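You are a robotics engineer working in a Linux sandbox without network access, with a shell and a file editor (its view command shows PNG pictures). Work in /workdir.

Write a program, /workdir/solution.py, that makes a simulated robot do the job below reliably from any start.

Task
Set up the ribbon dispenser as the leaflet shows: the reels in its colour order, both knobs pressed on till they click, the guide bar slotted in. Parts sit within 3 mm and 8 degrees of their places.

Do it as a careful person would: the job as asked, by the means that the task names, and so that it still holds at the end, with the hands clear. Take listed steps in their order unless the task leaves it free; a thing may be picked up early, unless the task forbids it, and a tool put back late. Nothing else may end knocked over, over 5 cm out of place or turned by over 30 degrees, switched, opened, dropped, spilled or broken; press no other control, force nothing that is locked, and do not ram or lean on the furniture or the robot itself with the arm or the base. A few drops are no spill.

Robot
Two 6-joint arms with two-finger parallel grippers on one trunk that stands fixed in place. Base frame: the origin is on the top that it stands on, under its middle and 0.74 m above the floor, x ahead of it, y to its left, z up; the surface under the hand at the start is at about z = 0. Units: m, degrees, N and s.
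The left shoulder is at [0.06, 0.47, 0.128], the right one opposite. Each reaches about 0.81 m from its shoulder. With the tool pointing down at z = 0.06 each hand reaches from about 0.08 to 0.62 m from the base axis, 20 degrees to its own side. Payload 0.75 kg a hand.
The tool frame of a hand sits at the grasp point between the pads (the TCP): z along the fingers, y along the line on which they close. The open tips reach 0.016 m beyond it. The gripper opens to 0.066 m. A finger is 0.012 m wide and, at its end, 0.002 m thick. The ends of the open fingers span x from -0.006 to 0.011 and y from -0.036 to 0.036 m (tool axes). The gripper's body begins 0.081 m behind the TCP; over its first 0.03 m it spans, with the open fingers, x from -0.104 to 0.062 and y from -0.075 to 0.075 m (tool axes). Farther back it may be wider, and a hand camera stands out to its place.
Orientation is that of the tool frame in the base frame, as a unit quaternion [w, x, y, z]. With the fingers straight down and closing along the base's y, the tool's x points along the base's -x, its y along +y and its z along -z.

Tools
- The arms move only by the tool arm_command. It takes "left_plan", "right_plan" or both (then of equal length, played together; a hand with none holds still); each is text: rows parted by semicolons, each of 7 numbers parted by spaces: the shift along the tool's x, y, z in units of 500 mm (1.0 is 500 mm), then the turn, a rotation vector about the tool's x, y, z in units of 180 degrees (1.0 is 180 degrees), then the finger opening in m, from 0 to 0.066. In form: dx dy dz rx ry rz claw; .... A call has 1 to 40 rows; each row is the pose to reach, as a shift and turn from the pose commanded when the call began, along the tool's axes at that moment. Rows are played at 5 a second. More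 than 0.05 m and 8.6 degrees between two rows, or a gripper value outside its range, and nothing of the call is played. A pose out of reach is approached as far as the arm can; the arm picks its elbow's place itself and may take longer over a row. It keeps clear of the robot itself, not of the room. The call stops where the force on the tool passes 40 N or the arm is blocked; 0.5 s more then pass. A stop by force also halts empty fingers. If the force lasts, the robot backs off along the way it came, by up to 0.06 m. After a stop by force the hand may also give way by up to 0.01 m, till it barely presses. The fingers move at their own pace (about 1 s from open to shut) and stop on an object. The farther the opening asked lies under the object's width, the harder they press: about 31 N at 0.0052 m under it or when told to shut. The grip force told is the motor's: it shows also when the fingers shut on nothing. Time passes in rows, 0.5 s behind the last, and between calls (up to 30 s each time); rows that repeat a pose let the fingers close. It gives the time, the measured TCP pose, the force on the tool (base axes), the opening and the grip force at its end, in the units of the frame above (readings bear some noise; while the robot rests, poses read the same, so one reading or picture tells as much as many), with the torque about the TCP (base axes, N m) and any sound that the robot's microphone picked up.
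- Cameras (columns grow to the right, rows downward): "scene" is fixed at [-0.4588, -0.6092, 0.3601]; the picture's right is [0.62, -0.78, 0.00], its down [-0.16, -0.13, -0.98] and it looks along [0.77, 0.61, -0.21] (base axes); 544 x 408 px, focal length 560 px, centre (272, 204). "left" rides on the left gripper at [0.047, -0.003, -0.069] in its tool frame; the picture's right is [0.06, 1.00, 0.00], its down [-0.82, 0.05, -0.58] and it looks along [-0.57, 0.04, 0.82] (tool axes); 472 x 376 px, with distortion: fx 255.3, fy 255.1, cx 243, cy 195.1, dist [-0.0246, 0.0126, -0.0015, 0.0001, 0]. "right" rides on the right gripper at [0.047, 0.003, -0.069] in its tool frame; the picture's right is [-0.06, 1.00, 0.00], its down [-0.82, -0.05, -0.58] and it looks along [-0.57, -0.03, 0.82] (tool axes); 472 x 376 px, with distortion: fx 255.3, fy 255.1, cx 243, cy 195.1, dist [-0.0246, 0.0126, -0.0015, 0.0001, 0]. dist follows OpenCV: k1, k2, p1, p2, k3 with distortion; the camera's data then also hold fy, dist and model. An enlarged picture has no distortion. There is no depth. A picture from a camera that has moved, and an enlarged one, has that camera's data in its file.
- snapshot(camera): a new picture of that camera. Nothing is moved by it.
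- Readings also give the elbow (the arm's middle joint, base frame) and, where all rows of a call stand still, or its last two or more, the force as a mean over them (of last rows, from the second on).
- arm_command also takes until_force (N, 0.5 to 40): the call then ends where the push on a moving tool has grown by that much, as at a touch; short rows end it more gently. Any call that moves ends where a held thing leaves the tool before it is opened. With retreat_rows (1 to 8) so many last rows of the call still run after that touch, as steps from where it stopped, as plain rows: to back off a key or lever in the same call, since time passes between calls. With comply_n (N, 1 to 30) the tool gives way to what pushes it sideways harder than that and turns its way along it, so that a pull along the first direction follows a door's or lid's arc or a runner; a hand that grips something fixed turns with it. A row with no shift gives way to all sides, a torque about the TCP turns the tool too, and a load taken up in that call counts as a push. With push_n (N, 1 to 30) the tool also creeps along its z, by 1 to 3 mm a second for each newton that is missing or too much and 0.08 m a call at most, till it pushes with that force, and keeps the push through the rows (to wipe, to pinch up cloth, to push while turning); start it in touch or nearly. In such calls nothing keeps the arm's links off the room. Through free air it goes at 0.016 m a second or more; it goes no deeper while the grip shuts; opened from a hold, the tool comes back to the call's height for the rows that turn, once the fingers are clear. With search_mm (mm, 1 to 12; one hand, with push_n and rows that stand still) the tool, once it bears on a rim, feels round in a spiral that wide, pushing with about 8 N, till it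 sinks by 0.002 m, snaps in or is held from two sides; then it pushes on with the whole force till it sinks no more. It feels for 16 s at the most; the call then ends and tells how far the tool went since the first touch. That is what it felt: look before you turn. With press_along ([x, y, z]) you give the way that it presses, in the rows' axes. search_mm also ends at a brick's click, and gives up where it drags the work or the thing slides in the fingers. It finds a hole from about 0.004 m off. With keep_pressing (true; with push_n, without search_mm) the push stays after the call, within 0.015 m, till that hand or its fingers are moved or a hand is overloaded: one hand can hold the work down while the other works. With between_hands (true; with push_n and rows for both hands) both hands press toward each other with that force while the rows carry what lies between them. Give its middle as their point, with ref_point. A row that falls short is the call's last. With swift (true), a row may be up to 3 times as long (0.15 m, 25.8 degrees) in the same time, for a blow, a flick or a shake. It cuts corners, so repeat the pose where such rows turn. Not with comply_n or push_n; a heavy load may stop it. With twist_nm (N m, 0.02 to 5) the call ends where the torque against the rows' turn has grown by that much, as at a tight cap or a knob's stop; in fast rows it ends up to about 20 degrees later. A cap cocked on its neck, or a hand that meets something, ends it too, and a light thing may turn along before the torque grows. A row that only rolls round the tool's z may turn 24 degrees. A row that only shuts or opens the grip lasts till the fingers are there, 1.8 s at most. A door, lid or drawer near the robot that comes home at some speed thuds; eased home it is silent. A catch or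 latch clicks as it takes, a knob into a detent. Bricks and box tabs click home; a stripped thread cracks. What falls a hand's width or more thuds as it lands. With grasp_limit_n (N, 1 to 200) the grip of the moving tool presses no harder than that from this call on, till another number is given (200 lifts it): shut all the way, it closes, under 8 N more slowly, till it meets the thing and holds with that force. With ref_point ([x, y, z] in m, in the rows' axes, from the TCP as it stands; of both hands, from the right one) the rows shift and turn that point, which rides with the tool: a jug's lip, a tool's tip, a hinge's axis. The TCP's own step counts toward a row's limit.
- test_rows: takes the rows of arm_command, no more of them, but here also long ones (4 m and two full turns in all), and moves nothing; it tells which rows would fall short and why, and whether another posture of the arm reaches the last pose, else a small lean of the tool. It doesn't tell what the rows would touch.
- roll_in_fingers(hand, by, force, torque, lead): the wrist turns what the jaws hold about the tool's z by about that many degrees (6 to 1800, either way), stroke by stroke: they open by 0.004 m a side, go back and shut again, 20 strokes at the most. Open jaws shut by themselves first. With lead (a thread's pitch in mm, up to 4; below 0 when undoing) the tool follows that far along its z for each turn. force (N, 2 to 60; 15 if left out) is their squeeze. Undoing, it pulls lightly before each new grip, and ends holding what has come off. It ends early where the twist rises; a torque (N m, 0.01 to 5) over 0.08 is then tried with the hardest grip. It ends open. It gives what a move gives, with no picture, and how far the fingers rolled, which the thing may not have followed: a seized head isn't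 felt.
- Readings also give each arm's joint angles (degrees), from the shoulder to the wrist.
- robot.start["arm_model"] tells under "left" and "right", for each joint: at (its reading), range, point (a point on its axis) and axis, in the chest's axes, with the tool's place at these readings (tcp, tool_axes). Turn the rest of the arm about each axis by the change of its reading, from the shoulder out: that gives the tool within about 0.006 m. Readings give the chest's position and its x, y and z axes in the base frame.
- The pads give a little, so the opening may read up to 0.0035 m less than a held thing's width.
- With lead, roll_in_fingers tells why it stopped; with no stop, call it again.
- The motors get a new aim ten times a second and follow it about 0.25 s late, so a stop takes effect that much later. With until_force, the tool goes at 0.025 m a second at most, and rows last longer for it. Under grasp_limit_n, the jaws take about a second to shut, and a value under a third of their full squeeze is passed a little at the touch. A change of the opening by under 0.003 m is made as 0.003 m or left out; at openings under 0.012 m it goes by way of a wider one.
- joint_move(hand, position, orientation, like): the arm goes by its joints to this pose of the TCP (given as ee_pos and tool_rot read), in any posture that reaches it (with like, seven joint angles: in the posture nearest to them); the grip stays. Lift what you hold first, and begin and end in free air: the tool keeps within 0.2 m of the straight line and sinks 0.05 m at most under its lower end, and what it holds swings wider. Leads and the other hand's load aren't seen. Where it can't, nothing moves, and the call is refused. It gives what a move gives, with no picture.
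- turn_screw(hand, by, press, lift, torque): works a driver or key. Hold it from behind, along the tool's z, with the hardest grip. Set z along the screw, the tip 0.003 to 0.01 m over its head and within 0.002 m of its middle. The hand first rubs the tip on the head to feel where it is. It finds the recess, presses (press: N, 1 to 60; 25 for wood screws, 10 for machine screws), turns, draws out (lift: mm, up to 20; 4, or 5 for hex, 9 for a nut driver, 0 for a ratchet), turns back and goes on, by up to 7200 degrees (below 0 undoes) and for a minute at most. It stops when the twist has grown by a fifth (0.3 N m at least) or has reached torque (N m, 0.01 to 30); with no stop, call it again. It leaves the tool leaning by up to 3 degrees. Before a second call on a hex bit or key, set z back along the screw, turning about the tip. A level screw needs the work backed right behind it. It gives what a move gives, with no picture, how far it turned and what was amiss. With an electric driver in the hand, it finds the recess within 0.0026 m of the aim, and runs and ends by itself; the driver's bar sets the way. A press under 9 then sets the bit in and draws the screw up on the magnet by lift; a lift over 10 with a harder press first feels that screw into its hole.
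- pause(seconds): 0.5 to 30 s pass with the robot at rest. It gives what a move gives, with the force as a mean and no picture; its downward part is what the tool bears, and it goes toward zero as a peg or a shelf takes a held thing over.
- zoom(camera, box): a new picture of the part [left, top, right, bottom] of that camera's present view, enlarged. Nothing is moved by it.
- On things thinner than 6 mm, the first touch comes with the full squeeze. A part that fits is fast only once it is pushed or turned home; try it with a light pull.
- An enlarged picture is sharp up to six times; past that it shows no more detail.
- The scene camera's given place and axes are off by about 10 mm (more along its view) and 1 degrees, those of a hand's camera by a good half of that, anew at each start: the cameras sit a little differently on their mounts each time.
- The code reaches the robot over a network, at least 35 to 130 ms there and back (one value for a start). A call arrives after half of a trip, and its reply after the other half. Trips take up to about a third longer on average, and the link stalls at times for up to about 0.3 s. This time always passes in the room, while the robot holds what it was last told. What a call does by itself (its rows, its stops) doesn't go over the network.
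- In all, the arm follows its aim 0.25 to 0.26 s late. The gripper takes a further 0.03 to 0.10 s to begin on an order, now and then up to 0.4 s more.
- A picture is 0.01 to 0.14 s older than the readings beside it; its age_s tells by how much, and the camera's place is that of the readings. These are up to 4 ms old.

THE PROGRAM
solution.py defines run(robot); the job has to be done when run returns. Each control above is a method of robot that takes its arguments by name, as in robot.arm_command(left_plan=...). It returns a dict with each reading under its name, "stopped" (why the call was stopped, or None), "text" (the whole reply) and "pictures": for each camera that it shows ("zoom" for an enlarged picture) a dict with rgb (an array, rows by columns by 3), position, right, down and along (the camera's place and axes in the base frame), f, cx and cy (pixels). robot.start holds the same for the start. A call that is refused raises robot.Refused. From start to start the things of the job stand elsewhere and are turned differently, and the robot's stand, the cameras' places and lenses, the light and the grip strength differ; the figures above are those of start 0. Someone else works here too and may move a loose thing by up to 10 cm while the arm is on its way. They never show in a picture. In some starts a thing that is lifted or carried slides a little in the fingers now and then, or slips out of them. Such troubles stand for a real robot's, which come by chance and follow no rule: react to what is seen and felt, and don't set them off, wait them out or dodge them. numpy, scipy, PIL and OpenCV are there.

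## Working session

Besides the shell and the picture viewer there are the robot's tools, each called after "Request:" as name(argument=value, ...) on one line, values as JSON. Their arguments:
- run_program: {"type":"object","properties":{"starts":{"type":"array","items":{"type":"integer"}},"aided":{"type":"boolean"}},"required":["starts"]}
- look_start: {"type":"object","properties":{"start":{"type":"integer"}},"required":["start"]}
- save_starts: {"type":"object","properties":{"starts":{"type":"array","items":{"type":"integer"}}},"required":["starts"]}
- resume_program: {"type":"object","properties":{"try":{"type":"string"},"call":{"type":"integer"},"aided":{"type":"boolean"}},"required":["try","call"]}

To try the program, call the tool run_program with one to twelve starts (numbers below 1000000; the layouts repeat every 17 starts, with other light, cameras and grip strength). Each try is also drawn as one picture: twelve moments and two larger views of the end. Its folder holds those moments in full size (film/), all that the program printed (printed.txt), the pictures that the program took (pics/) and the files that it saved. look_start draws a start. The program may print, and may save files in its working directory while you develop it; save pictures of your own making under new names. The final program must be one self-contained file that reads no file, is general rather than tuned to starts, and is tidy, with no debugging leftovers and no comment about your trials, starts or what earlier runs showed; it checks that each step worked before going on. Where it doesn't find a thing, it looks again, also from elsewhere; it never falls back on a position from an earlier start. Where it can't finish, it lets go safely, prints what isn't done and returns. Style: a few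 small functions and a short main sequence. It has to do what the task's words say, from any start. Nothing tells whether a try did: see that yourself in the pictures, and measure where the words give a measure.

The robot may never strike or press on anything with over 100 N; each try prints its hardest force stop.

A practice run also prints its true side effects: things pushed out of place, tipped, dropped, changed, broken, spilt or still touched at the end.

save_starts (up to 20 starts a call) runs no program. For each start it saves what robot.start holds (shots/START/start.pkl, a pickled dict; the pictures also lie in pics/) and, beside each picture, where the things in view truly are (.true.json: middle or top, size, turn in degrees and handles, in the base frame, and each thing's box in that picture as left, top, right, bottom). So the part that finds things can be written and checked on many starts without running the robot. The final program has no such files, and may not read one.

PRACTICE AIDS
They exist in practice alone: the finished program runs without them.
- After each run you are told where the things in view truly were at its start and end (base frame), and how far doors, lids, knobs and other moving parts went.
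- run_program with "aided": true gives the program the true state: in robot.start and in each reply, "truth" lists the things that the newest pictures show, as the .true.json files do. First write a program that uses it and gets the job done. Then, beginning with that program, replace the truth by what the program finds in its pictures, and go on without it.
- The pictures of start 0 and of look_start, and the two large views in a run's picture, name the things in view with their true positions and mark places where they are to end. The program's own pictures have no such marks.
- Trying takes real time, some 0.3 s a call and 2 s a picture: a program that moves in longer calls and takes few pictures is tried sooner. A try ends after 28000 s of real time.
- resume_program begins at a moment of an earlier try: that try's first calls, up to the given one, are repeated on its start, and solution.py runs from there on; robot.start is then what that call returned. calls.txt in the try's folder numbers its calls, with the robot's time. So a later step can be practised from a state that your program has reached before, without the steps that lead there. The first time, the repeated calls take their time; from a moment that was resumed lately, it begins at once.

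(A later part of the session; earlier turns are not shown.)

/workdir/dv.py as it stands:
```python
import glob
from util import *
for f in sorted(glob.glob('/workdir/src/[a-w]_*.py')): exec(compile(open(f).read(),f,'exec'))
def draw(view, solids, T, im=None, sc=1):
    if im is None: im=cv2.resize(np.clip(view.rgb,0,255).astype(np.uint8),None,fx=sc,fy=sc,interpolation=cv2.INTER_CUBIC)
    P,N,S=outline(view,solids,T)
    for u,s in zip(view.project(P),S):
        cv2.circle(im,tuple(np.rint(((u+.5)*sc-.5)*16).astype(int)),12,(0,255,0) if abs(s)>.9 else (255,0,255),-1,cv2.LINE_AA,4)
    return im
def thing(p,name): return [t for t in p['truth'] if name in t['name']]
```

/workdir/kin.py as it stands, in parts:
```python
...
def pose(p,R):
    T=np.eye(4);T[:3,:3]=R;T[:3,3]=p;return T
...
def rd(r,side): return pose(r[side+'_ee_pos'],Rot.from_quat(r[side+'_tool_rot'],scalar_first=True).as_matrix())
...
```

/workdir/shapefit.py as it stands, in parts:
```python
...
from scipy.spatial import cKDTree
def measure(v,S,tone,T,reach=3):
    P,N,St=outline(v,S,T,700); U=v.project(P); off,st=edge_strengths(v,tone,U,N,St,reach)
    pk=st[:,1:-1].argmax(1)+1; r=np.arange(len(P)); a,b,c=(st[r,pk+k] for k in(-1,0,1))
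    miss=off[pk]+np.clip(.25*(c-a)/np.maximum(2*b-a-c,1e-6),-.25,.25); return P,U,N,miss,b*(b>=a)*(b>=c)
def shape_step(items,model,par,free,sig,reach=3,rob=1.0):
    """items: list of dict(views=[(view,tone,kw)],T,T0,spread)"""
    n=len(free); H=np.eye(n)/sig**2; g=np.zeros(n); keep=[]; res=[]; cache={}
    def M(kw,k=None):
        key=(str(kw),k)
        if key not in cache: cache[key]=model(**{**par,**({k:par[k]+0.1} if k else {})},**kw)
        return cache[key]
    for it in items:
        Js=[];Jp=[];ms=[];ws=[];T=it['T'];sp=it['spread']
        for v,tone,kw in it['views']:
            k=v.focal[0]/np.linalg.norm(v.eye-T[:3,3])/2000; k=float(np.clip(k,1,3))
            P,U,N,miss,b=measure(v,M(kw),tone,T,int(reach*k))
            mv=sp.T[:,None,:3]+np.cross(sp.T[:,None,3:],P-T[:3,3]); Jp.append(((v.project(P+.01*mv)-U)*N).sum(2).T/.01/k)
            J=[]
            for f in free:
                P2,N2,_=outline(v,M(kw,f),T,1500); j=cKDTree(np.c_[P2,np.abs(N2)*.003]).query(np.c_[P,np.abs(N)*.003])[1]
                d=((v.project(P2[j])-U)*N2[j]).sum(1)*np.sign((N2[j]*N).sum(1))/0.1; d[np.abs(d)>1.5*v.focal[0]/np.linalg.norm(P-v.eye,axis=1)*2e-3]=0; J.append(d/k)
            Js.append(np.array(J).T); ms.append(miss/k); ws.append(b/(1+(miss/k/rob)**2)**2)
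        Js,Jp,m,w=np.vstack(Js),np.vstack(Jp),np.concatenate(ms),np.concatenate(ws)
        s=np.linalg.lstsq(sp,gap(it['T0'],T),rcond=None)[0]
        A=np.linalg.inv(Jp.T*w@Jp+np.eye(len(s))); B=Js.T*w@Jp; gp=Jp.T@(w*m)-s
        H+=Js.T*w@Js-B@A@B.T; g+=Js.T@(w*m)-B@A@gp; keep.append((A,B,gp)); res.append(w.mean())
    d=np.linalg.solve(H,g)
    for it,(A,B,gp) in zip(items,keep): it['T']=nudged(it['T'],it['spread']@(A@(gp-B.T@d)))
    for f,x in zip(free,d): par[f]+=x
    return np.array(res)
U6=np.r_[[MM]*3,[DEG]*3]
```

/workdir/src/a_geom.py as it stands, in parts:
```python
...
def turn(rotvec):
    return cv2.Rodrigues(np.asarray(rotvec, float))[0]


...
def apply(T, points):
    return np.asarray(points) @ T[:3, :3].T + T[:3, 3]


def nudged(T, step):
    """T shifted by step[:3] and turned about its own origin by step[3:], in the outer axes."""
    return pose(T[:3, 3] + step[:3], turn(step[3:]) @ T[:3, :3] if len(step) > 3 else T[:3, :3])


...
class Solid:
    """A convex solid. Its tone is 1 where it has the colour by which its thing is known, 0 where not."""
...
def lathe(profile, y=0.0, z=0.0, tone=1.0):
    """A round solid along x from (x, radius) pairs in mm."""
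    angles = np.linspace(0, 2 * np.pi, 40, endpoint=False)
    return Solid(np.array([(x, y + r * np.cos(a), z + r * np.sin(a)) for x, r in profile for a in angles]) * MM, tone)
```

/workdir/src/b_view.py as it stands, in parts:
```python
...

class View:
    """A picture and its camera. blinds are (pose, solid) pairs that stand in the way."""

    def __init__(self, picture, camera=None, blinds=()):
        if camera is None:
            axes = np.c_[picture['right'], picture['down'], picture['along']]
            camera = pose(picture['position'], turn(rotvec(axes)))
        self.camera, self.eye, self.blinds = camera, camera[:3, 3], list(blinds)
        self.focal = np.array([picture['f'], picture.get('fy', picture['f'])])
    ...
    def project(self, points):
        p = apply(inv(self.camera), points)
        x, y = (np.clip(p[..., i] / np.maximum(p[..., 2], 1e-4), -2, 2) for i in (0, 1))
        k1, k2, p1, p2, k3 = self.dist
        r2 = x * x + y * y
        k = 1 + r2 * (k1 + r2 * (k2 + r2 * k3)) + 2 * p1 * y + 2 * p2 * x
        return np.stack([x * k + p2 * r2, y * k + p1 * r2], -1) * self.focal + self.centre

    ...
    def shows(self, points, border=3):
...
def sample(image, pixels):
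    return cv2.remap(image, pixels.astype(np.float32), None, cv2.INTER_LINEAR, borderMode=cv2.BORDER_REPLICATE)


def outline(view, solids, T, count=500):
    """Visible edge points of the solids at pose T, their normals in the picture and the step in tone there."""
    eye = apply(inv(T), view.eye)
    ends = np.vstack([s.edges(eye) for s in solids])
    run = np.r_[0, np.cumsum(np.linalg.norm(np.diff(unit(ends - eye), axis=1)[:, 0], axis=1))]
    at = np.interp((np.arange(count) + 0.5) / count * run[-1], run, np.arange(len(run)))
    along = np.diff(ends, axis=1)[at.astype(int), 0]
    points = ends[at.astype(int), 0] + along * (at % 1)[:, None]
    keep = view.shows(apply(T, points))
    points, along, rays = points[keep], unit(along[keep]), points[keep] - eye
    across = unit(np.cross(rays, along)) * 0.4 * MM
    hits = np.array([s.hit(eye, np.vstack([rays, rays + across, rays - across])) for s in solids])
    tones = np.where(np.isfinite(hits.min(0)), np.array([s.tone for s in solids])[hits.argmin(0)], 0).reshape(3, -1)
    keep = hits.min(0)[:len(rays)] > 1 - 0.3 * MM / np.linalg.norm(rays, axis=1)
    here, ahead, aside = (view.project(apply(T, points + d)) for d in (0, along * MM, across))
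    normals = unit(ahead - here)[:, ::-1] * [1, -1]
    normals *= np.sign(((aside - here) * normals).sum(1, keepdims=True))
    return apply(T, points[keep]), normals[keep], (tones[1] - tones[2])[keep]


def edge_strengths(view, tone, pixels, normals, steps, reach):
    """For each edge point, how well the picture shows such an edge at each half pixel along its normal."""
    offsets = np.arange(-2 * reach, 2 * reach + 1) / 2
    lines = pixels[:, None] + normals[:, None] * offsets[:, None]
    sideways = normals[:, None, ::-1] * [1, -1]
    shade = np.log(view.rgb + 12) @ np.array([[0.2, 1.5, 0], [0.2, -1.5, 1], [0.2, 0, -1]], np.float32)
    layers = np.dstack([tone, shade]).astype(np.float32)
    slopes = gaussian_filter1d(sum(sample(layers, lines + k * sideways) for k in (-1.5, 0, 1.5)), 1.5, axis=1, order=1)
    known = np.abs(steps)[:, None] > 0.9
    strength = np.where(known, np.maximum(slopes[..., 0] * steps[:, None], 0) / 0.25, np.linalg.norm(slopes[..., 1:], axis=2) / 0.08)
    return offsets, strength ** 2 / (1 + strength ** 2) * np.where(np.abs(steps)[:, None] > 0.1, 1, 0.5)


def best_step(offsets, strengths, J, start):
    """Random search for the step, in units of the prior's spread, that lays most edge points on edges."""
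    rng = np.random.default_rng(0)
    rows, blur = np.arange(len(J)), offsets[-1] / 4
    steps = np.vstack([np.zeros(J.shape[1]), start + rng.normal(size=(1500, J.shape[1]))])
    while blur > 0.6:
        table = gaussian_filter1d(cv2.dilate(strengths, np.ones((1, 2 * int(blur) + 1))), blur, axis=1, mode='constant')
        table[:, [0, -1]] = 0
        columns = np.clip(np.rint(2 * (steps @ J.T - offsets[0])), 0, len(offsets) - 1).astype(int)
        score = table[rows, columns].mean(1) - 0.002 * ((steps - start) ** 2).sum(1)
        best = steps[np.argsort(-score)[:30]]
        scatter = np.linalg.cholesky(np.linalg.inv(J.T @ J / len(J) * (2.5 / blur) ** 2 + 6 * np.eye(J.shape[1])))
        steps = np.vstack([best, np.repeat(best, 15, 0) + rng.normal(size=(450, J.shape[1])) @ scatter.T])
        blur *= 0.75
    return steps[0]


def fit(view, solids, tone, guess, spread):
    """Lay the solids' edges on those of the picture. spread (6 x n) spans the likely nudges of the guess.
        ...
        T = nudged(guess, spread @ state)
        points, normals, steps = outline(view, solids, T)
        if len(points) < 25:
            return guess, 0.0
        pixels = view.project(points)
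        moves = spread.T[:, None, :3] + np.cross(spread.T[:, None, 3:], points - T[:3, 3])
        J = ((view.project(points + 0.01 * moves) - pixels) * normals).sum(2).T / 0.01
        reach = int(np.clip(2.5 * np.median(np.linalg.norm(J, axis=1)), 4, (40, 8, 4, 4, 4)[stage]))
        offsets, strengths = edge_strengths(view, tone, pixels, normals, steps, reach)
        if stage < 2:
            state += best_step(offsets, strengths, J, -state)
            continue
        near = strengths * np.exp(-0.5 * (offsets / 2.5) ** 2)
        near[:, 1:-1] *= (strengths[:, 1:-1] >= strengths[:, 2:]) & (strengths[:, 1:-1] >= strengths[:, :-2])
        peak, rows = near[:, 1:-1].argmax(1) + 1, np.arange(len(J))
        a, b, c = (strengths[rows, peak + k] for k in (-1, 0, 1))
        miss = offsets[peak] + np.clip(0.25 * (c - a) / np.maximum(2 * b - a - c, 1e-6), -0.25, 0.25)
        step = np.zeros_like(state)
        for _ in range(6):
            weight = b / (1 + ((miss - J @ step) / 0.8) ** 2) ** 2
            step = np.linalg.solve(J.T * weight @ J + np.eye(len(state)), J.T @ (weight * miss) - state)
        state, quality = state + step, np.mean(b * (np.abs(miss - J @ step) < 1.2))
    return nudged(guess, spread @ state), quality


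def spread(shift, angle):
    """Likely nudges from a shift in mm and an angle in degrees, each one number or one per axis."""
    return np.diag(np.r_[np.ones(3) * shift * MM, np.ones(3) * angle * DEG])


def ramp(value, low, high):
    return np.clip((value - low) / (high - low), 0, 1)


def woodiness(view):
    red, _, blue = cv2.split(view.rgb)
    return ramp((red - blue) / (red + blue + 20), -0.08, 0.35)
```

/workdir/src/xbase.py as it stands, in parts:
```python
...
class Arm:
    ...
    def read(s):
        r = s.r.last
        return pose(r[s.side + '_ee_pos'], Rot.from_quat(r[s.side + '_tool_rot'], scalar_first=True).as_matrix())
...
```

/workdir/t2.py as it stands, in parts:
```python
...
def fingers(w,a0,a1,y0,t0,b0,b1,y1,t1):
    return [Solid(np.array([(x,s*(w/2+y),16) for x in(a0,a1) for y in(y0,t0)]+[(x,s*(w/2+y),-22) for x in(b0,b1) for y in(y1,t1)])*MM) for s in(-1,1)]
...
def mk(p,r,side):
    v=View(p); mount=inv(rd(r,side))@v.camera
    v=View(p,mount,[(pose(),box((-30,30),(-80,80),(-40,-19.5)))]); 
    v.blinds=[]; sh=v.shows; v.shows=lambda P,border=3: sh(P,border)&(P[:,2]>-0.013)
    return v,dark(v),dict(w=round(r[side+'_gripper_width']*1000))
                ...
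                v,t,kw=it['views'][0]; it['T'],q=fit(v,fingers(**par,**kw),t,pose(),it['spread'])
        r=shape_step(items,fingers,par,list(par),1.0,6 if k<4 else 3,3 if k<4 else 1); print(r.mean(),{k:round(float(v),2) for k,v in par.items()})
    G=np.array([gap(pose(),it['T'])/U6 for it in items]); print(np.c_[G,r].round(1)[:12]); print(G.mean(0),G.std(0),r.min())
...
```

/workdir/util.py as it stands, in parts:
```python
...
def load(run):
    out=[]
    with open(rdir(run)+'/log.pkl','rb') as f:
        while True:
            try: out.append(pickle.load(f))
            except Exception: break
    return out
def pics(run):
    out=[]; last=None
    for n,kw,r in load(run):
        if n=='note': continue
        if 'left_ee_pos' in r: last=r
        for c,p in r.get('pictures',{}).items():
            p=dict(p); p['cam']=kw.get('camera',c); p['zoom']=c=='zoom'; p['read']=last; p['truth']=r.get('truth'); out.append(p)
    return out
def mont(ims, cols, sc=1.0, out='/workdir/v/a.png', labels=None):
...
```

View /workdir/v/a.png

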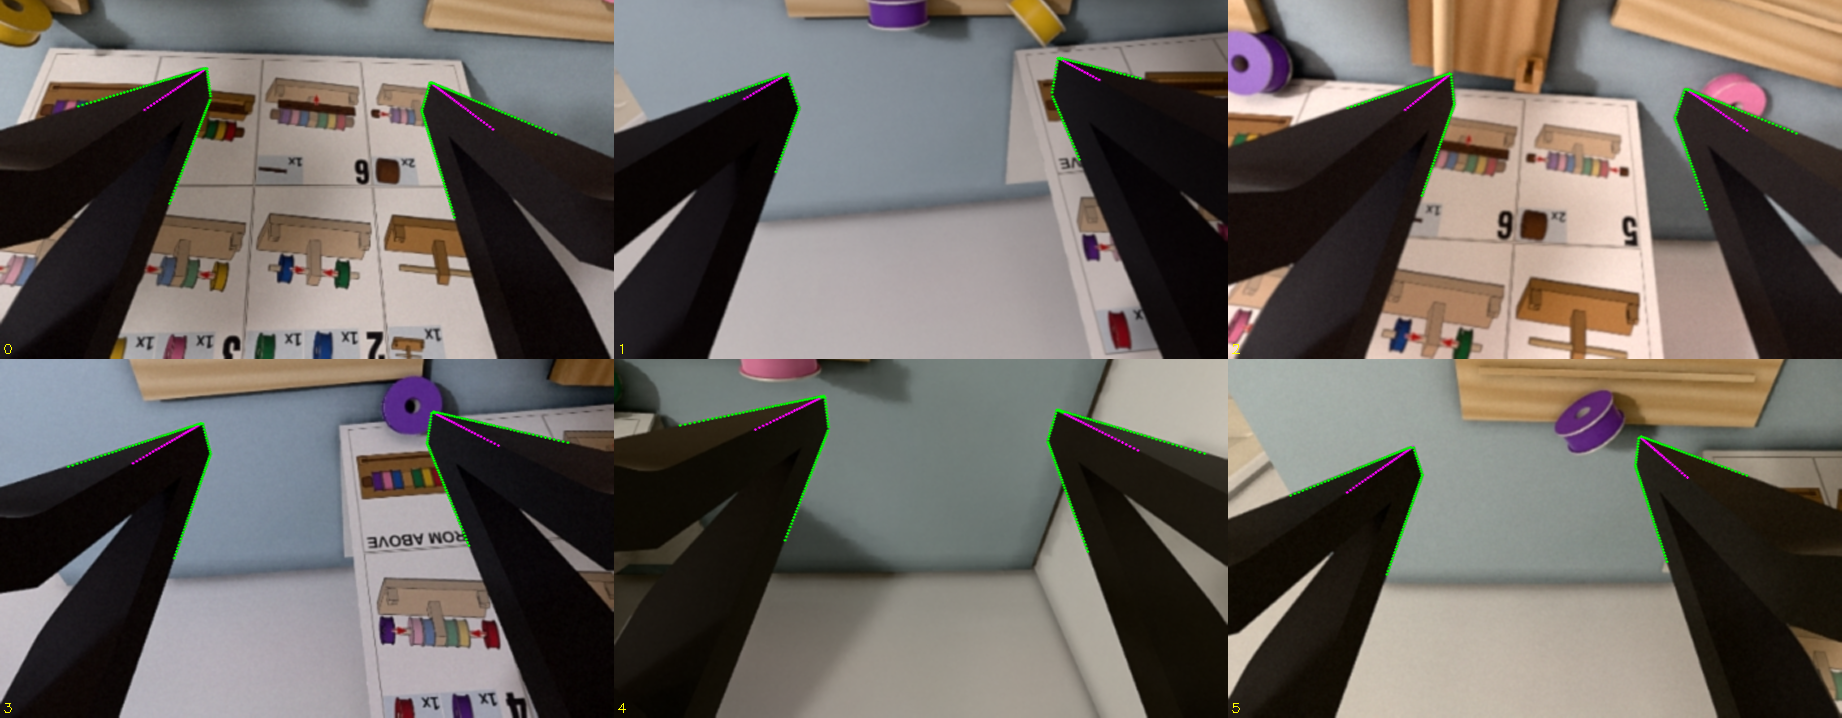

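```bash
cd /workdir; sed -i 's/^par=dict(a0.*/par=dict(a0=-2.,a1=8.,y0=0.3,t0=1.2,b0=-14.6,b1=20.6,y1=3.6,t1=14.)/; s/par,list(par),1.0/par,["a1","y0","t0","b0","y1","t1"],1.0/' t2.py; python3 t2.py | tail -14 | sed -n '1p;14p'
cat > t3.py <<'E'
from shapefit import *
from kin import rd
import t2
FP=dict(a0=-2.,a1=8.2,y0=0.4,t0=1.0,b0=-14.6,b1=20.6,y1=3.6,t1=13.5)
def fblinds(w):
    S=[]
    for s in(-1,1):
        S.append(Solid(np.array([(x,s*(w/2+y),17.5) for x in(-3,9.5) for y in(-.8,2.5)]+[(x,s*(w/2+y),-60) for x in(-28,34) for y in(5,29)])*MM))
    return S
_m={}
def mount(run,side):
    if (run,side) not in _m:
        d=load(run)[0][2]; v,t,kw=t2.mk(d['pictures'][side],d,side); T,q=fit(v,t2.fingers(**FP,**kw),t,pose(),spread(5,0.5)); _m[run,side]=inv(T)@v.camera
    return _m[run,side]
def hview(run,p):
    if p['cam']=='scene': return View(p)
    tool=rd(p['read'],p['cam']); v=View(p,tool@mount(run,p['cam']),[(tool,s) for s in fblinds(p['read'][p['cam']+'_gripper_width']*1000)]); v.tool=tool; return v
def stand(zt,ry,rz,rr,rl,px,py,bx0,bx1,by,bw,bz,zb,W,Lx,pz,sw,sx,sz):
    S=[box((-Lx,Lx),(-W,W),(zb,zt),0.6),box((-px,px),(ry-py,ry+py),(zt-3,pz),1.5),lathe([(-rl,rr-1),(-rl+1,rr),(rl-1,rr),(rl,rr-1)],ry,rz,0.5)]
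    for s in (-1,1):
        S+=[box((s*sx,s*bx1),(by-bw,by+bw),(zt,bz)),box((s*bx0,s*bx1),(by-bw,by+bw),(zt,sz))]+[box((s*bx0,s*sx),(by+k*sw,by+k*bw),(sz,bz)) for k in(-1,1)]
    return S
if __name__=='__main__':
    par=dict(zt=22,ry=20,rz=85,rr=6,rl=93,px=10,py=16,bx0=88,bx1=109,by=-45,bw=10,bz=50,zb=3,W=58,Lx=112,pz=102,sw=3.5,sx=101,sz=30)
    P=pics(4); T0=pose([0.293,0.0515,0],turn(Z*-88*DEG)); T1=nudged(T0,np.array([0,-14,-3,-2,-5,0.5])*U6); items=[]
    for run,I in ((4,range(52,66)),(6,[3,5,7,9])):
        P=pics(run)
        for i in I:
            vs=[hview(run,P[j]) for j in ([i] if run==4 else [i,i+1]+[12]*(i==9))]
            items.append(dict(views=[(v,woodiness(v),{}) for v in vs],T=T1,T0=T1,spread=spread(6,2)))
    vs=[hview(6,P[j]) for j in (36,30,32,34)]; items.append(dict(views=[(v,woodiness(v),{}) for v in vs],T=T0,T0=T0,spread=spread(10,0.7)))
    v=hview(6,P[35]); items[-1]['T']=fit(v,stand(**par),woodiness(v),T0,spread(10,0.7))[0]
    free=[k for k in par if k not in('Lx','pz')]
    for k in range(10):
        if k in(0,3,6):
            for it in items:
                v,t,kw=it['views'][0]; it['T'],q=fit(v,stand(**par),t,it['T'] if it is items[-1] else it['T0'],it['spread'])
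        r=shape_step(items,stand,par,free,1.0,5 if k<4 else 3,2 if k<4 else 0.8)
        if k%3==0: print(r.mean(),{k:round(float(v),2) for k,v in par.items()})
    for it,x in zip(items[:-1],r):
        tool=it['views'][0][0].tool; print((gap(tool,T0@inv(it['T'])@tool)/U6).round(1),round(x,2))
    V=[(v[0],it['T']) for it in items[-5:] for v in it['views'][1:]]+[(items[-1]['views'][0][0],items[-1]['T'])]
    mont([draw(v,stand(**par),T)[:376,:472] for v,T in V],3,1.2)
E
python3 t3.py
```

```text
0.6656640238527934 {'a0': -2.0, 'a1': 8.53, 'y0': 0.55, 't0': 0.52, 'b0': -13.96, 'b1': 20.6, 'y1': 3.57, 't1': 3.78}
[-0.1752 -0.0381  0.4348 -0.0629  0.2313 -0.0026] [4.8308 3.4464 5.9509 0.2445 0.7062 0.3602] 0.3570190333385256
0.33714829546928926 {'zt': 22.26, 'ry': 19.18, 'rz': 84.87, 'rr': 5.96, 'rl': 93.3, 'px': 10.03, 'py': 16.15, 'bx0': 88.04, 'bx1': 109.01, 'by': -44.92, 'bw': 10.09, 'bz': 49.83, 'zb': 3.16, 'W': 58.03, 'Lx': 112.0, 'pz': 102.0, 'sw': 3.48, 'sx': 101.03, 'sz': 29.84}
0.3703046546807045 {'zt': 23.0, 'ry': 17.42, 'rz': 84.24, 'rr': 5.97, 'rl': 94.18, 'px': 10.13, 'py': 16.94, 'bx0': 88.37, 'bx1': 109.09, 'by': -44.33, 'bw': 10.27, 'bz': 49.01, 'zb': 3.5, 'W': 57.98, 'Lx': 112.0, 'pz': 102.0, 'sw': 3.37, 'sx': 101.42, 'sz': 29.09}
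0.30982720159535326 {'zt': 23.31, 'ry': 16.93, 'rz': 84.21, 'rr': 5.98, 'rl': 94.44, 'px': 10.05, 'py': 17.36, 'bx0': 88.42, 'bx1': 109.15, 'by': -44.13, 'bw': 10.27, 'bz': 48.9, 'zb': 3.42, 'W': 57.99, 'Lx': 112.0, 'pz': 102.0, 'sw': 3.32, 'sx': 101.39, 'sz': 28.97}
0.32226481259288325 {'zt': 23.66, 'ry': 16.53, 'rz': 84.39, 'rr': 5.99, 'rl': 94.66, 'px': 10.07, 'py': 17.68, 'bx0': 88.4, 'bx1': 109.13, 'by': -44.07, 'bw': 10.3, 'bz': 49.17, 'zb': 3.33, 'W': 57.99, 'Lx': 112.0, 'pz': 102.0, 'sw': 3.32, 'sx': 101.26, 'sz': 28.92}
[ 8.2  7.9 -0.4  1.8  2.5 -1.7] 0.3
[ 5.6  9.7 -0.   1.4  0.7 -0.9] 0.31
[ 9.3  7.   1.8  1.4  2.6 -1.2] 0.36
[ 9.   6.6 -0.8  2.2  2.1 -0.8] 0.46
[ 9.2  6.6  0.9  2.1  2.7 -0.6] 0.33
[ 8.3  7.5 -1.7  2.2  2.5 -1.1] 0.33
[10.2  7.8 -0.5  2.4  2.4 -0.4] 0.34
[ 7.   8.  -2.6  1.8  2.5 -1.2] 0.29
[10.8  8.6 -2.3  2.7  2.2 -0.4] 0.39
[ 6.9  7.5 -2.1  2.3  2.8 -1.3] 0.31
[ 6.4  5.4 -1.7  2.2  2.3 -1.8] 0.36
[ 8.4  7.8 -0.   2.2  2.  -1.2] 0.45
[ 6.4  5.3 -4.5  2.4  2.5 -1.7] 0.37
[ 8.7  9.1 -1.   2.3  2.5 -1. ] 0.34
[ 9.7  6.3  2.4  2.3  2.8 -0.9] 0.21
[ 7.9  6.4 -3.2  1.9  2.3 -1.4] 0.19
[ 6.6  5.  -1.9  1.3  2.9 -1.4] 0.32
[ 2.2 -2.1 -3.2  1.2  1.9 -2.4] 0.19
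```

View /workdir/v/a.png

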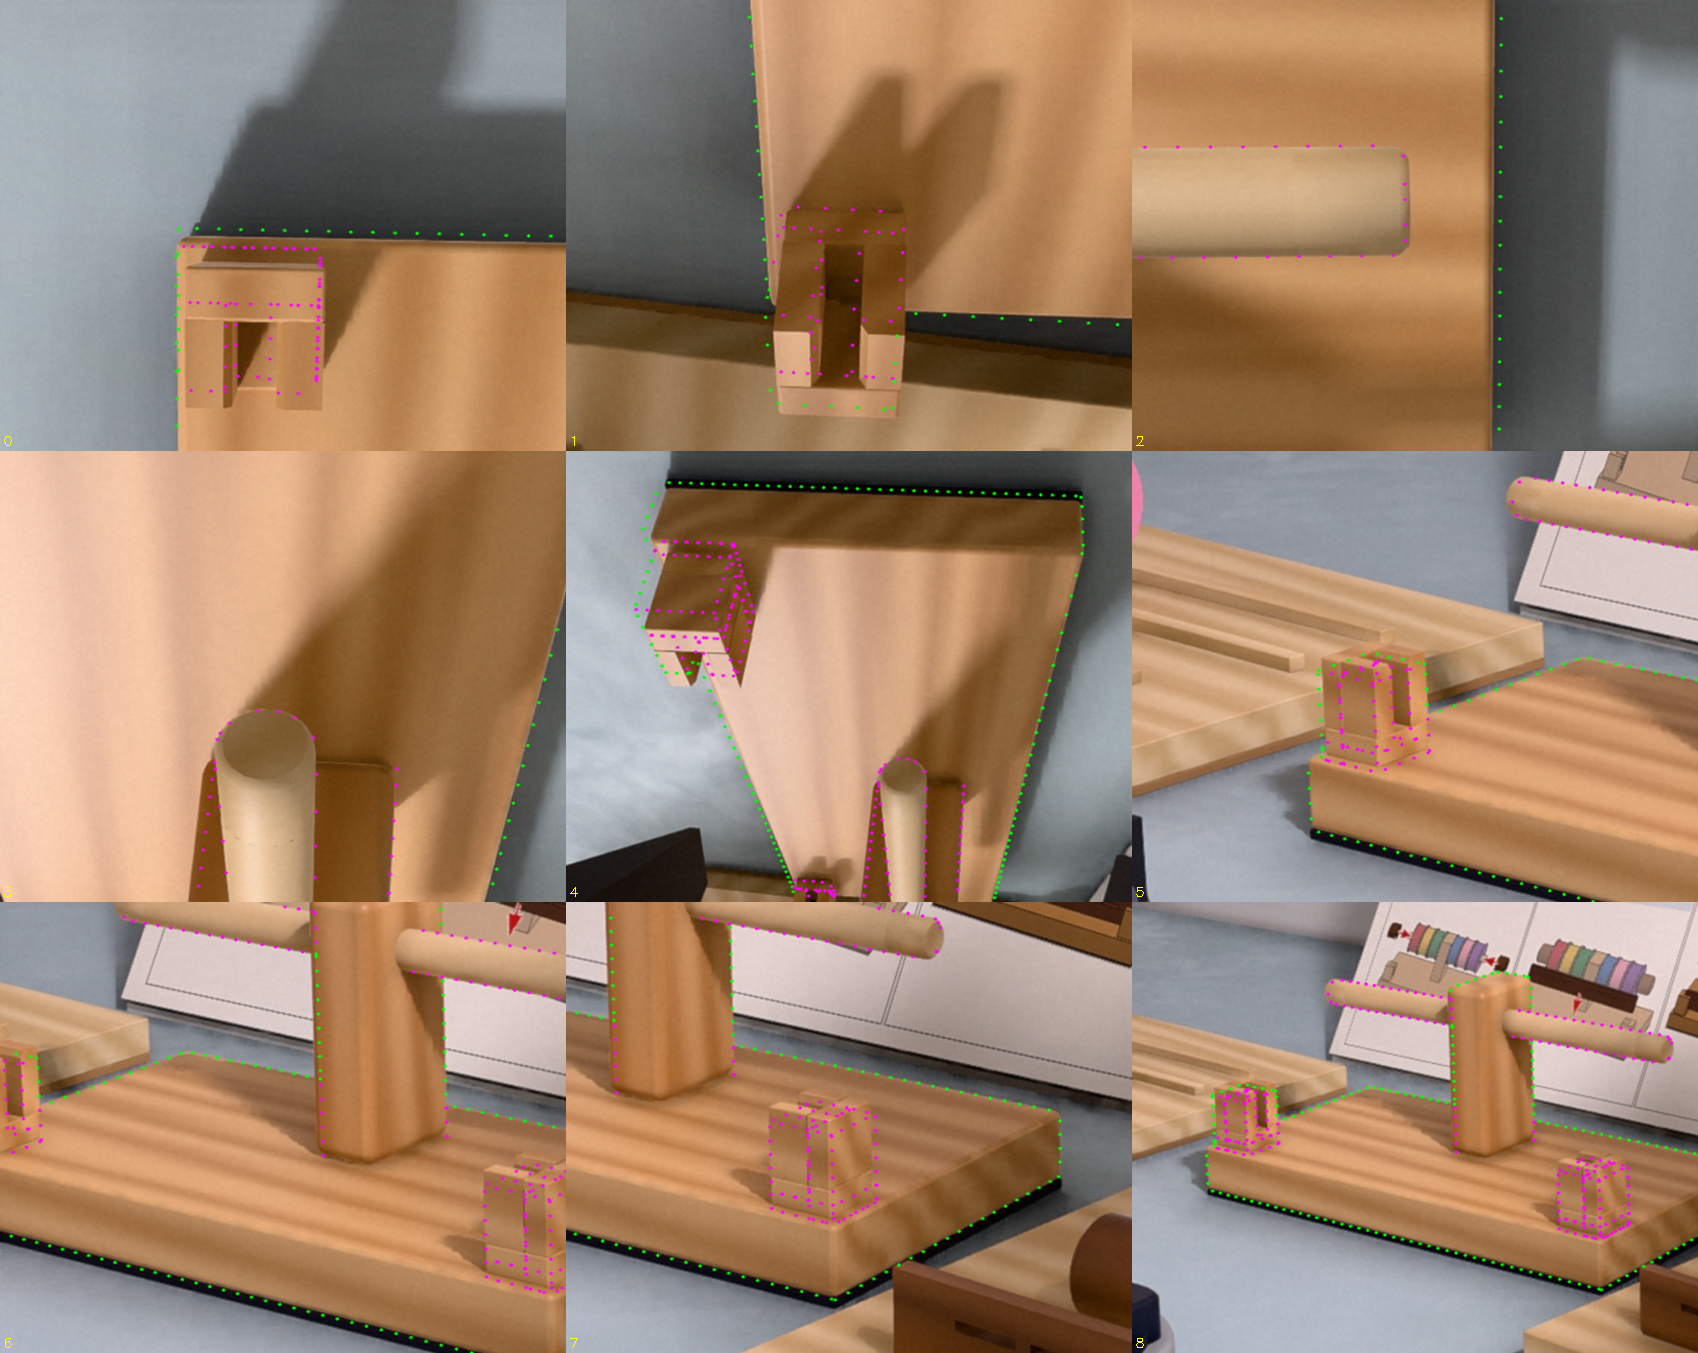

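```bash
cd /workdir; python3 - <<'E'
import re
s=open('src/b_view.py').read()
s=s.replace("at = np.interp((np.arange(count) + 0.5) / count * run[-1], run, np.arange(len(run)))","at = np.interp(np.arange(0, run[-1], 1 / view.focal[0]), run, np.arange(len(run)))")
s=s.replace("    keep = view.shows(apply(T, points))\n","    keep = np.nonzero(view.shows(apply(T, points)))[0]\n    keep = keep[::len(keep) // count + 1]\n")
open('src/b_view.py','w').write(s)
s=open('t3.py').read()
s=s.replace("FP=dict(a0=-2.,a1=8.2,y0=0.4,t0=1.0,b0=-14.6,b1=20.6,y1=3.6,t1=13.5)","FP=dict(a0=-2.,a1=8.2,y0=0.4,t0=1.0,b0=-14.7,b1=15.6,y1=3.7,t1=18.6)")
s=re.sub(r"    par=dict\(zt.*","    par=dict(zt=24,ry=16,rz=84,rr=6,rl=95,px=10,py=18,bx0=86.5,bx1=108.5,by=-46,bw=10.6,bz=50,zb=4,W=58,Lx=112,pz=102,sw=3.3,sx=100.5,sz=30)",s)
s=s.replace("np.array([0,-14,-3,-2,-5,0.5])","np.array([-2,-13,0,-2.2,-2.6,1])").replace("T0=T1,spread=spread(6,2)","T0=T1,spread=spread(4,1.5)")
s=s.replace("    for k in range(10):\n        if k in(0,3,6):","    for k in range(16):\n        if k==5:\n            for it in items: it['spread']=it['spread']*3\n        if k in(0,3):").replace("if k%3==0","if k%5==0").replace("free,1.0,","free,3.0,")
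open('t3.py','w').write(s)
s=open('shapefit.py').read()
s=s.replace("T,1500)","T,5000)")
open('shapefit.py','w').write(s)
E
time python3 t3.py
```

```text
0.3691866728969114 {'zt': 24.26, 'ry': 15.44, 'rz': 84.28, 'rr': 6.01, 'rl': 95.2, 'px': 10.1, 'py': 18.26, 'bx0': 86.91, 'bx1': 108.54, 'by': -45.86, 'bw': 10.68, 'bz': 50.1, 'zb': 4.22, 'W': 57.95, 'Lx': 112.0, 'pz': 102.0, 'sw': 3.24, 'sx': 100.89, 'sz': 29.69}
0.3335643299552804 {'zt': 24.46, 'ry': 14.9, 'rz': 84.9, 'rr': 6.0, 'rl': 95.27, 'px': 10.17, 'py': 18.4, 'bx0': 87.73, 'bx1': 108.07, 'by': -44.64, 'bw': 10.59, 'bz': 50.5, 'zb': 4.09, 'W': 57.97, 'Lx': 112.0, 'pz': 102.0, 'sw': 3.68, 'sx': 101.14, 'sz': 27.54}
0.33880812305615293 {'zt': 24.41, 'ry': 14.74, 'rz': 84.97, 'rr': 6.0, 'rl': 95.23, 'px': 10.22, 'py': 18.34, 'bx0': 87.75, 'bx1': 107.91, 'by': -44.55, 'bw': 10.61, 'bz': 50.76, 'zb': 3.96, 'W': 57.97, 'Lx': 112.0, 'pz': 102.0, 'sw': 3.69, 'sx': 100.69, 'sz': 26.49}
0.34301506377610297 {'zt': 24.37, 'ry': 14.61, 'rz': 84.98, 'rr': 6.0, 'rl': 95.27, 'px': 10.29, 'py': 18.28, 'bx0': 87.76, 'bx1': 107.86, 'by': -44.55, 'bw': 10.54, 'bz': 50.99, 'zb': 3.78, 'W': 57.98, 'Lx': 112.0, 'pz': 102.0, 'sw': 3.58, 'sx': 100.26, 'sz': 25.56}
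[ 4.6  8.1 -0.1  1.4  1.  -2. ] 0.33
[ 5.1  8.4 -0.7  2.1  0.5 -1.3] 0.31
[ 5.4  7.5  2.2  1.1  1.2 -1.5] 0.39
[ 5.3  7.4 -0.7  1.9  0.5 -1.2] 0.47
[ 5.6  7.2  1.6  1.9  1.4 -0.9] 0.34
[ 5.   7.4 -1.3  2.   1.1 -1.4] 0.33
[ 6.6  8.2  0.3  2.4  1.1 -0.6] 0.35
[ 4.1  7.4 -1.1  2.   1.3 -1.5] 0.33
[ 7.4  9.3 -1.   2.4  0.8 -0.7] 0.38
[ 3.8  7.8 -1.3  2.2  1.6 -1.5] 0.34
[ 2.7  5.7 -1.6  1.9  0.7 -2.1] 0.39
[ 4.9  7.9 -0.3  2.5  0.5 -1.4] 0.47
[ 2.9  5.3 -4.3  2.4  0.8 -1.9] 0.37
[ 5.   9.  -0.6  2.5  1.  -1.3] 0.36
[ 6.7  7.7  1.3  2.   1.4 -1.2] 0.25
[ 4.   7.1 -3.8  2.1  0.2 -1.9] 0.22
[ 2.8  4.   0.4  2.1  1.3 -1.7] 0.39
[-0.4 -3.8  2.9  2.9  1.1 -2.4] 0.17
real	1m38.797s
user	3m12.122s
sys	0m4.279s
```

View /workdir/v/a.png

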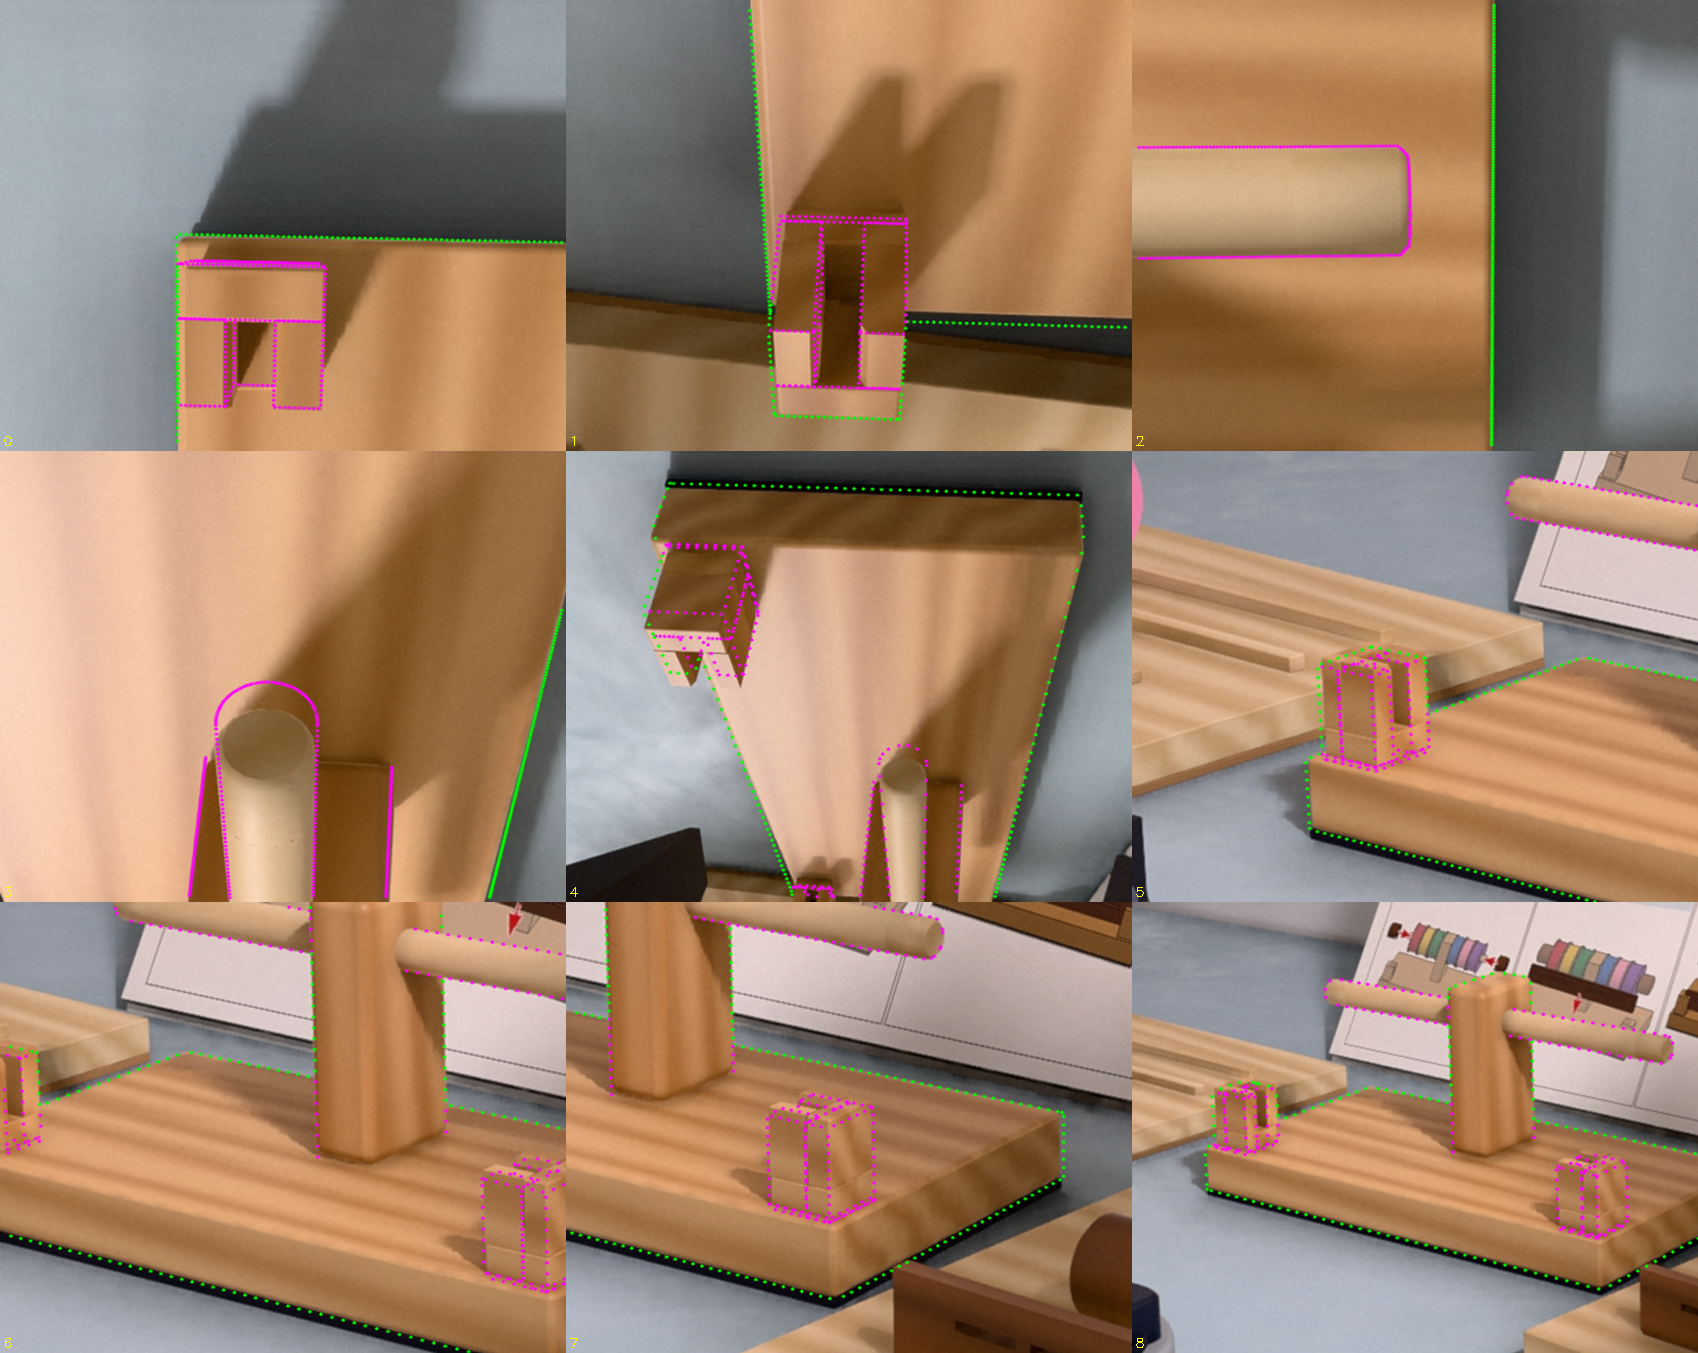

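```bash
cd /workdir; python3 - <<'E'
s=open('src/b_view.py').read()
a=s.index('def edge_strengths'); b=s.index('def best_step')
s=s[:a]+'''def edge_strengths(view, tone, pixels, normals, steps, reach):
    """For each edge point, how well the picture shows such an edge at each half pixel along its normal."""
    offsets = np.arange(-2 * reach - 4, 2 * reach + 5) / 2
    lines = pixels[:, None] + normals[:, None] * offsets[:, None]
    sideways = normals[:, None, ::-1] * [1, -1]
    layers = np.dstack([view.rgb, tone]).astype(np.float32)
    profiles = sum(sample(layers, lines + k * sideways) for k in (-1.5, 0, 1.5)) / 3
    contrast = np.linalg.norm(gaussian_filter1d(profiles[..., :3] @ OPPONENTS, 1.2, axis=1, order=1), axis=2)
    strength = contrast / (gaussian_filter1d(profiles[..., :3].mean(2), 8, axis=1) + 25) / 0.02
    agrees = ramp(gaussian_filter1d(profiles[..., 3], 2.5, axis=1, order=1) * steps[:, None], 0.003, 0.025)
    gate = np.where(np.abs(steps)[:, None] > 0.9, 0.2 + 0.8 * agrees, np.where(np.abs(steps)[:, None] > 0.1, 1, 0.5))
    return offsets[4:-4], (gate * strength ** 2 / (1 + strength ** 2))[:, 4:-4], contrast[:, 4:-4]


def nearest_edges(offsets, strengths, contrast, within=2.5):
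    """Offset and strength of the likeliest peak of contrast on each line."""
    before, here, after = contrast[:, :-2], contrast[:, 1:-1], contrast[:, 2:]
    peaks = strengths[:, 1:-1] * (here >= before) * (here >= after) * ramp(here / (here.max(1, keepdims=True) + 1e-6), 0.15, 0.5)
    fine = offsets[1:-1] + np.clip(0.25 * (after - before) / np.maximum(2 * here - before - after, 1e-6), -0.25, 0.25)
    best = np.arange(len(peaks)), (peaks * np.exp(-0.5 * (fine / within) ** 2)).argmax(1)
    return fine[best], peaks[best]


'''+s[b:]
a=s.index('        near = strengths'); b=s.index('        step = np.zeros_like')
s=s[:a]+"        miss, found = nearest_edges(offsets, strengths, contrast)\n"+s[b:]
s=s.replace("offsets, strengths = edge_s","offsets, strengths, contrast = edge_s").replace("weight = b /","weight = found /").replace("np.mean(b * (","np.mean(found * (")
s=s.replace("class View:","OPPONENTS = np.array([[0.33, 1.5, 0], [0.33, -1.5, 1.2], [0.33, 0, -1.2]])\n\n\nclass View:")
open('src/b_view.py','w').write(s)
s=open('shapefit.py').read()
a=s.index('def measure'); b=s.index('def shape_step')
s=s[:a]+'''def measure(v,S,tone,T,reach=3):
    P,N,St=outline(v,S,T,700); U=v.project(P); miss,b=nearest_edges(*edge_strengths(v,tone,U,N,St,reach),reach*.7); return P,U,N,miss,b
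'''+s[b:]
open('shapefit.py','w').write(s)
E
sed -i '1i import os; os.environ["OPENBLAS_NUM_THREADS"]="1"; os.environ["OMP_NUM_THREADS"]="1"' util.py
cat > t4.py <<'E'
from t3 import *
from scipy.optimize import least_squares
P=pics(6); tiles={0:(4,0),1:(6,1),3:(10,2),4:(12,2),5:(30,3),7:(34,3)}
obs={0:"-112,-58,zt:177,238;-bx1,by-bw,bz:186,266;-bx1,by+bw,bz:324,268;-bx0,by-bw,bz:186,407;-bx0,by+bw,bz:322,410;-sx,by-bw,bz:186,319;-sx,by+bw,bz:323,322;-bx0,by-sc,bz:224,408;-bx0,by+sc,bz:284,409",
4:"-112,-58,zb:667,489;-112,58,zb:1082,502;-112,-58,0:667,479;-112,58,0:1082,492;-112,-58,zt:651,539;-112,58,zt:1083,553;-bx1,by-bw,bz:645,629;-bx1,by+bw,bz:725,632;-sx,by-bw,bz:653,650;-sx,by+bw,bz:731,653;-bx0,by-bw,bz:666,685;-bx0,by+bw,bz:741,686;-bx1,by-bw,zt:667,551;-bx1,by+bw,zt:740,553;-rl,ry,rz:903,776",
3:"-rl,ry,rz:266,747",
5:"-112,-58,zt:1311,757;-112,-58,zb:1312,829;-112,-58,0:1312,838;-112,58,zt:1583,657;-bx1,by-bw,bz:1323,660;-bx0,by-bw,bz:1375,666;-bx0,by+bw,bz:1426,653;-bx1,by-bw,zt:1326,756;-bx0,by-bw,zt:1378,765;-bx0,by+bw,zt:1428,749;-bx0,by-bw,sz:1378,740",
7:"112,-58,zb:835,1297;112,-58,0:835,1308;112,58,zb:1060,1179;112,58,zt:1060,1112;112,-58,zt:835,1222;bx0,by-bw,bz:769,1104;bx1,by-bw,bz:829,1114;bx1,by+bw,bz:871,1098;bx1,by-bw,zt:831,1214;bx0,by-bw,zt:771,1203;bx1,by+bw,zt:873,1196;rl,ry,rz:934,939",
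1:"bx0,by-bw,bz:774,332;bx0,by+bw,bz:905,335;bx1,by-bw,bz:779,414;bx1,by+bw,bz:898,417;sx,by-bw,bz:777,387;bx0,by-bw,zt:788,209;bx0,by+bw,zt:905,212;112,-58,zt:772,304;bx0,by-sw,sz:825,244;bx0,by+sw,sz:865,245;bx0,by-sc,bz:810,333;bx0,by+sc,bz:868,334"}
par=dict(zt=24,ry=16,rz=84,rr=6,rl=95,px=10,py=18,bx0=86.5,bx1=108.5,by=-46,bw=10.6,bz=50,zb=4,W=58,Lx=112,pz=102,sw=3.3,sx=100.5,sz=30,sc=4.5)
F='zt ry rz rl bx0 bx1 by bw bz zb sw sx sz sc'.split(); V={t:hview(6,P[i]) for t,(i,g) in tiles.items()}
T0=pose([0.293,0.0515,0],turn(Z*-88*DEG))
def res(x):
    p={**par,**dict(zip(F,x))}; r=[]
    for t,o in obs.items():
        T=nudged(T0,x[len(F)+6*tiles[t][1]:][:6]*U6)
        for e in o.split(';'):
            a,b=e.split(':'); u=(np.array(eval(b))-[566*(t%3),451*(t//3)])/1.2-.5
            r+=list(V[t].project(apply(T,np.array(eval(a,p))*MM))-u)
    return np.r_[r,x[len(F):]/np.tile([15,15,15,3,3,3],4)]
s=least_squares(res,np.r_[[par[k] for k in F],np.zeros(24)],loss='soft_l1'); par.update(zip(F,s.x)); print({k:round(float(par[k]),2) for k in F},np.abs(s.fun).mean(),np.abs(s.fun).max()); G=s.x[len(F):].reshape(4,6); print(G)
par.pop('sc'); par['sw']=4.4; items=[]
for g,I in enumerate([(3,4),(5,6),(9,10,12),(36,30,32,34)]):
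    T=nudged(T0,G[g]*U6); items.append(dict(views=[(v,woodiness(v),{}) for v in (hview(6,P[j]) for j in I)],T=T,T0=T,spread=spread(10,3)))
P=pics(4); T1=nudged(T0,np.array([-2,-13,0,-2.2,-1.6,1])*U6)
for i in range(52,66):
    v=hview(4,P[i]); t=woodiness(v); items.append(dict(views=[(v,t,{})],T=fit(v,stand(**par),t,T1,spread(4,1.5))[0],T0=T1,spread=spread(10,3)))
for it in items[:2]:
    v,t,_=it['views'][0]; it['T']=fit(v,stand(**par),t,T1,spread(4,1.5))[0]
free=[k for k in par if k not in('Lx','zb','sw','sz')]
for k in range(12):
    r=shape_step(items,stand,par,free,0.01 if k<3 else 3.0,6 if k<4 else 3,2.5 if k<4 else 0.8)
    if k%4==3: print(r.mean(),{k:round(float(v),2) for k,v in par.items()})
for it,x in zip(items,r):
    if it is items[3]: continue
    tool=it['views'][0][0].tool; print((gap(tool,T0@inv(it['T'])@tool)/U6).round(1),round(x,2))
V=[(v[0],it['T']) for it in items[:4] for v in it['views'][1:]]
mont([draw(v,stand(**par),T)[:376,:472] for v,T in V if v is not V[5][0]],3,1.1)
E
time python3 t4.py
```

```text
{'zt': 24.24, 'ry': 13.97, 'rz': 85.23, 'rl': 96.62, 'bx0': 88.49, 'bx1': 108.55, 'by': -44.58, 'bw': 10.05, 'bz': 52.4, 'zb': 3.25, 'sw': 3.29, 'sx': 101.31, 'sz': 32.47, 'sc': 4.47} 0.6740218732021064 5.55171053538615
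[[ -1.6044 -12.0544  -1.0076  -1.398   -0.2454   1.4459]
 [ -3.7548 -10.1778   2.9331  -0.9036  -0.2691   1.5534]
 [  8.582   -5.0243   2.4396  -0.455   -0.4976   1.9326]
 [  9.7784  -0.6312  20.5778  -0.38    -0.7271   0.3636]]
0.623760864411085 {'zt': 24.24, 'ry': 14.65, 'rz': 84.73, 'rr': 5.97, 'rl': 96.36, 'px': 10.21, 'py': 18.52, 'bx0': 88.42, 'bx1': 108.18, 'by': -44.38, 'bw': 10.1, 'bz': 52.27, 'zb': 3.25, 'W': 57.92, 'Lx': 112.0, 'pz': 102.04, 'sw': 4.4, 'sx': 100.97, 'sz': 32.47}
0.5502780701306959 {'zt': 24.07, 'ry': 14.92, 'rz': 84.51, 'rr': 5.99, 'rl': 96.28, 'px': 10.39, 'py': 18.6, 'bx0': 88.38, 'bx1': 108.08, 'by': -44.16, 'bw': 10.03, 'bz': 52.25, 'zb': 3.25, 'W': 57.92, 'Lx': 112.0, 'pz': 101.91, 'sw': 4.4, 'sx': 100.75, 'sz': 32.47}
0.5530491007073733 {'zt': 24.04, 'ry': 14.94, 'rz': 84.48, 'rr': 5.99, 'rl': 96.26, 'px': 10.43, 'py': 18.58, 'bx0': 88.38, 'bx1': 108.06, 'by': -44.14, 'bw': 10.03, 'bz': 52.24, 'zb': 3.25, 'W': 57.92, 'Lx': 112.0, 'pz': 101.89, 'sw': 4.4, 'sx': 100.71, 'sz': 32.47}
[ 5.9  8.8  0.9  1.9  1.1 -1.3] 0.46
[ 4.1  6.8 -3.9  1.9  0.3 -1.8] 0.44
[-0.2  2.2 -2.5  0.6  1.1 -2.5] 0.52
[ 4.   8.4  1.1  1.2  1.2 -2. ] 0.51
[ 4.8  8.7 -0.4  2.   0.8 -1.4] 0.59
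[ 4.9  7.6  3.3  1.5  1.3 -1.5] 0.61
[ 5.2  8.7 -0.5  1.8  0.9 -1.4] 0.73
[ 5.2  8.1  3.2  2.   1.2 -0.9] 0.54
[ 4.8  9.  -0.4  1.9  1.1 -1.5] 0.51
[ 6.6  9.1  1.7  2.5  0.7 -0.6] 0.52
[ 4.5  8.7 -0.4  1.9  1.1 -1.5] 0.52
[ 7.7  9.5 -0.2  2.6  0.3 -0.6] 0.62
[ 4.4  8.4 -0.4  2.1  1.2 -1.5] 0.55
[ 2.4  5.9 -0.6  1.5  0.8 -2.1] 0.57
[ 5.   9.5 -0.2  1.8  0.8 -1.5] 0.61
[ 2.7  7.  -3.4  1.5  0.6 -2. ] 0.55
[ 5.2  9.  -0.1  2.2  0.9 -1.3] 0.54
real	1m7.928s
user	1m5.304s
sys	0m2.576s
```

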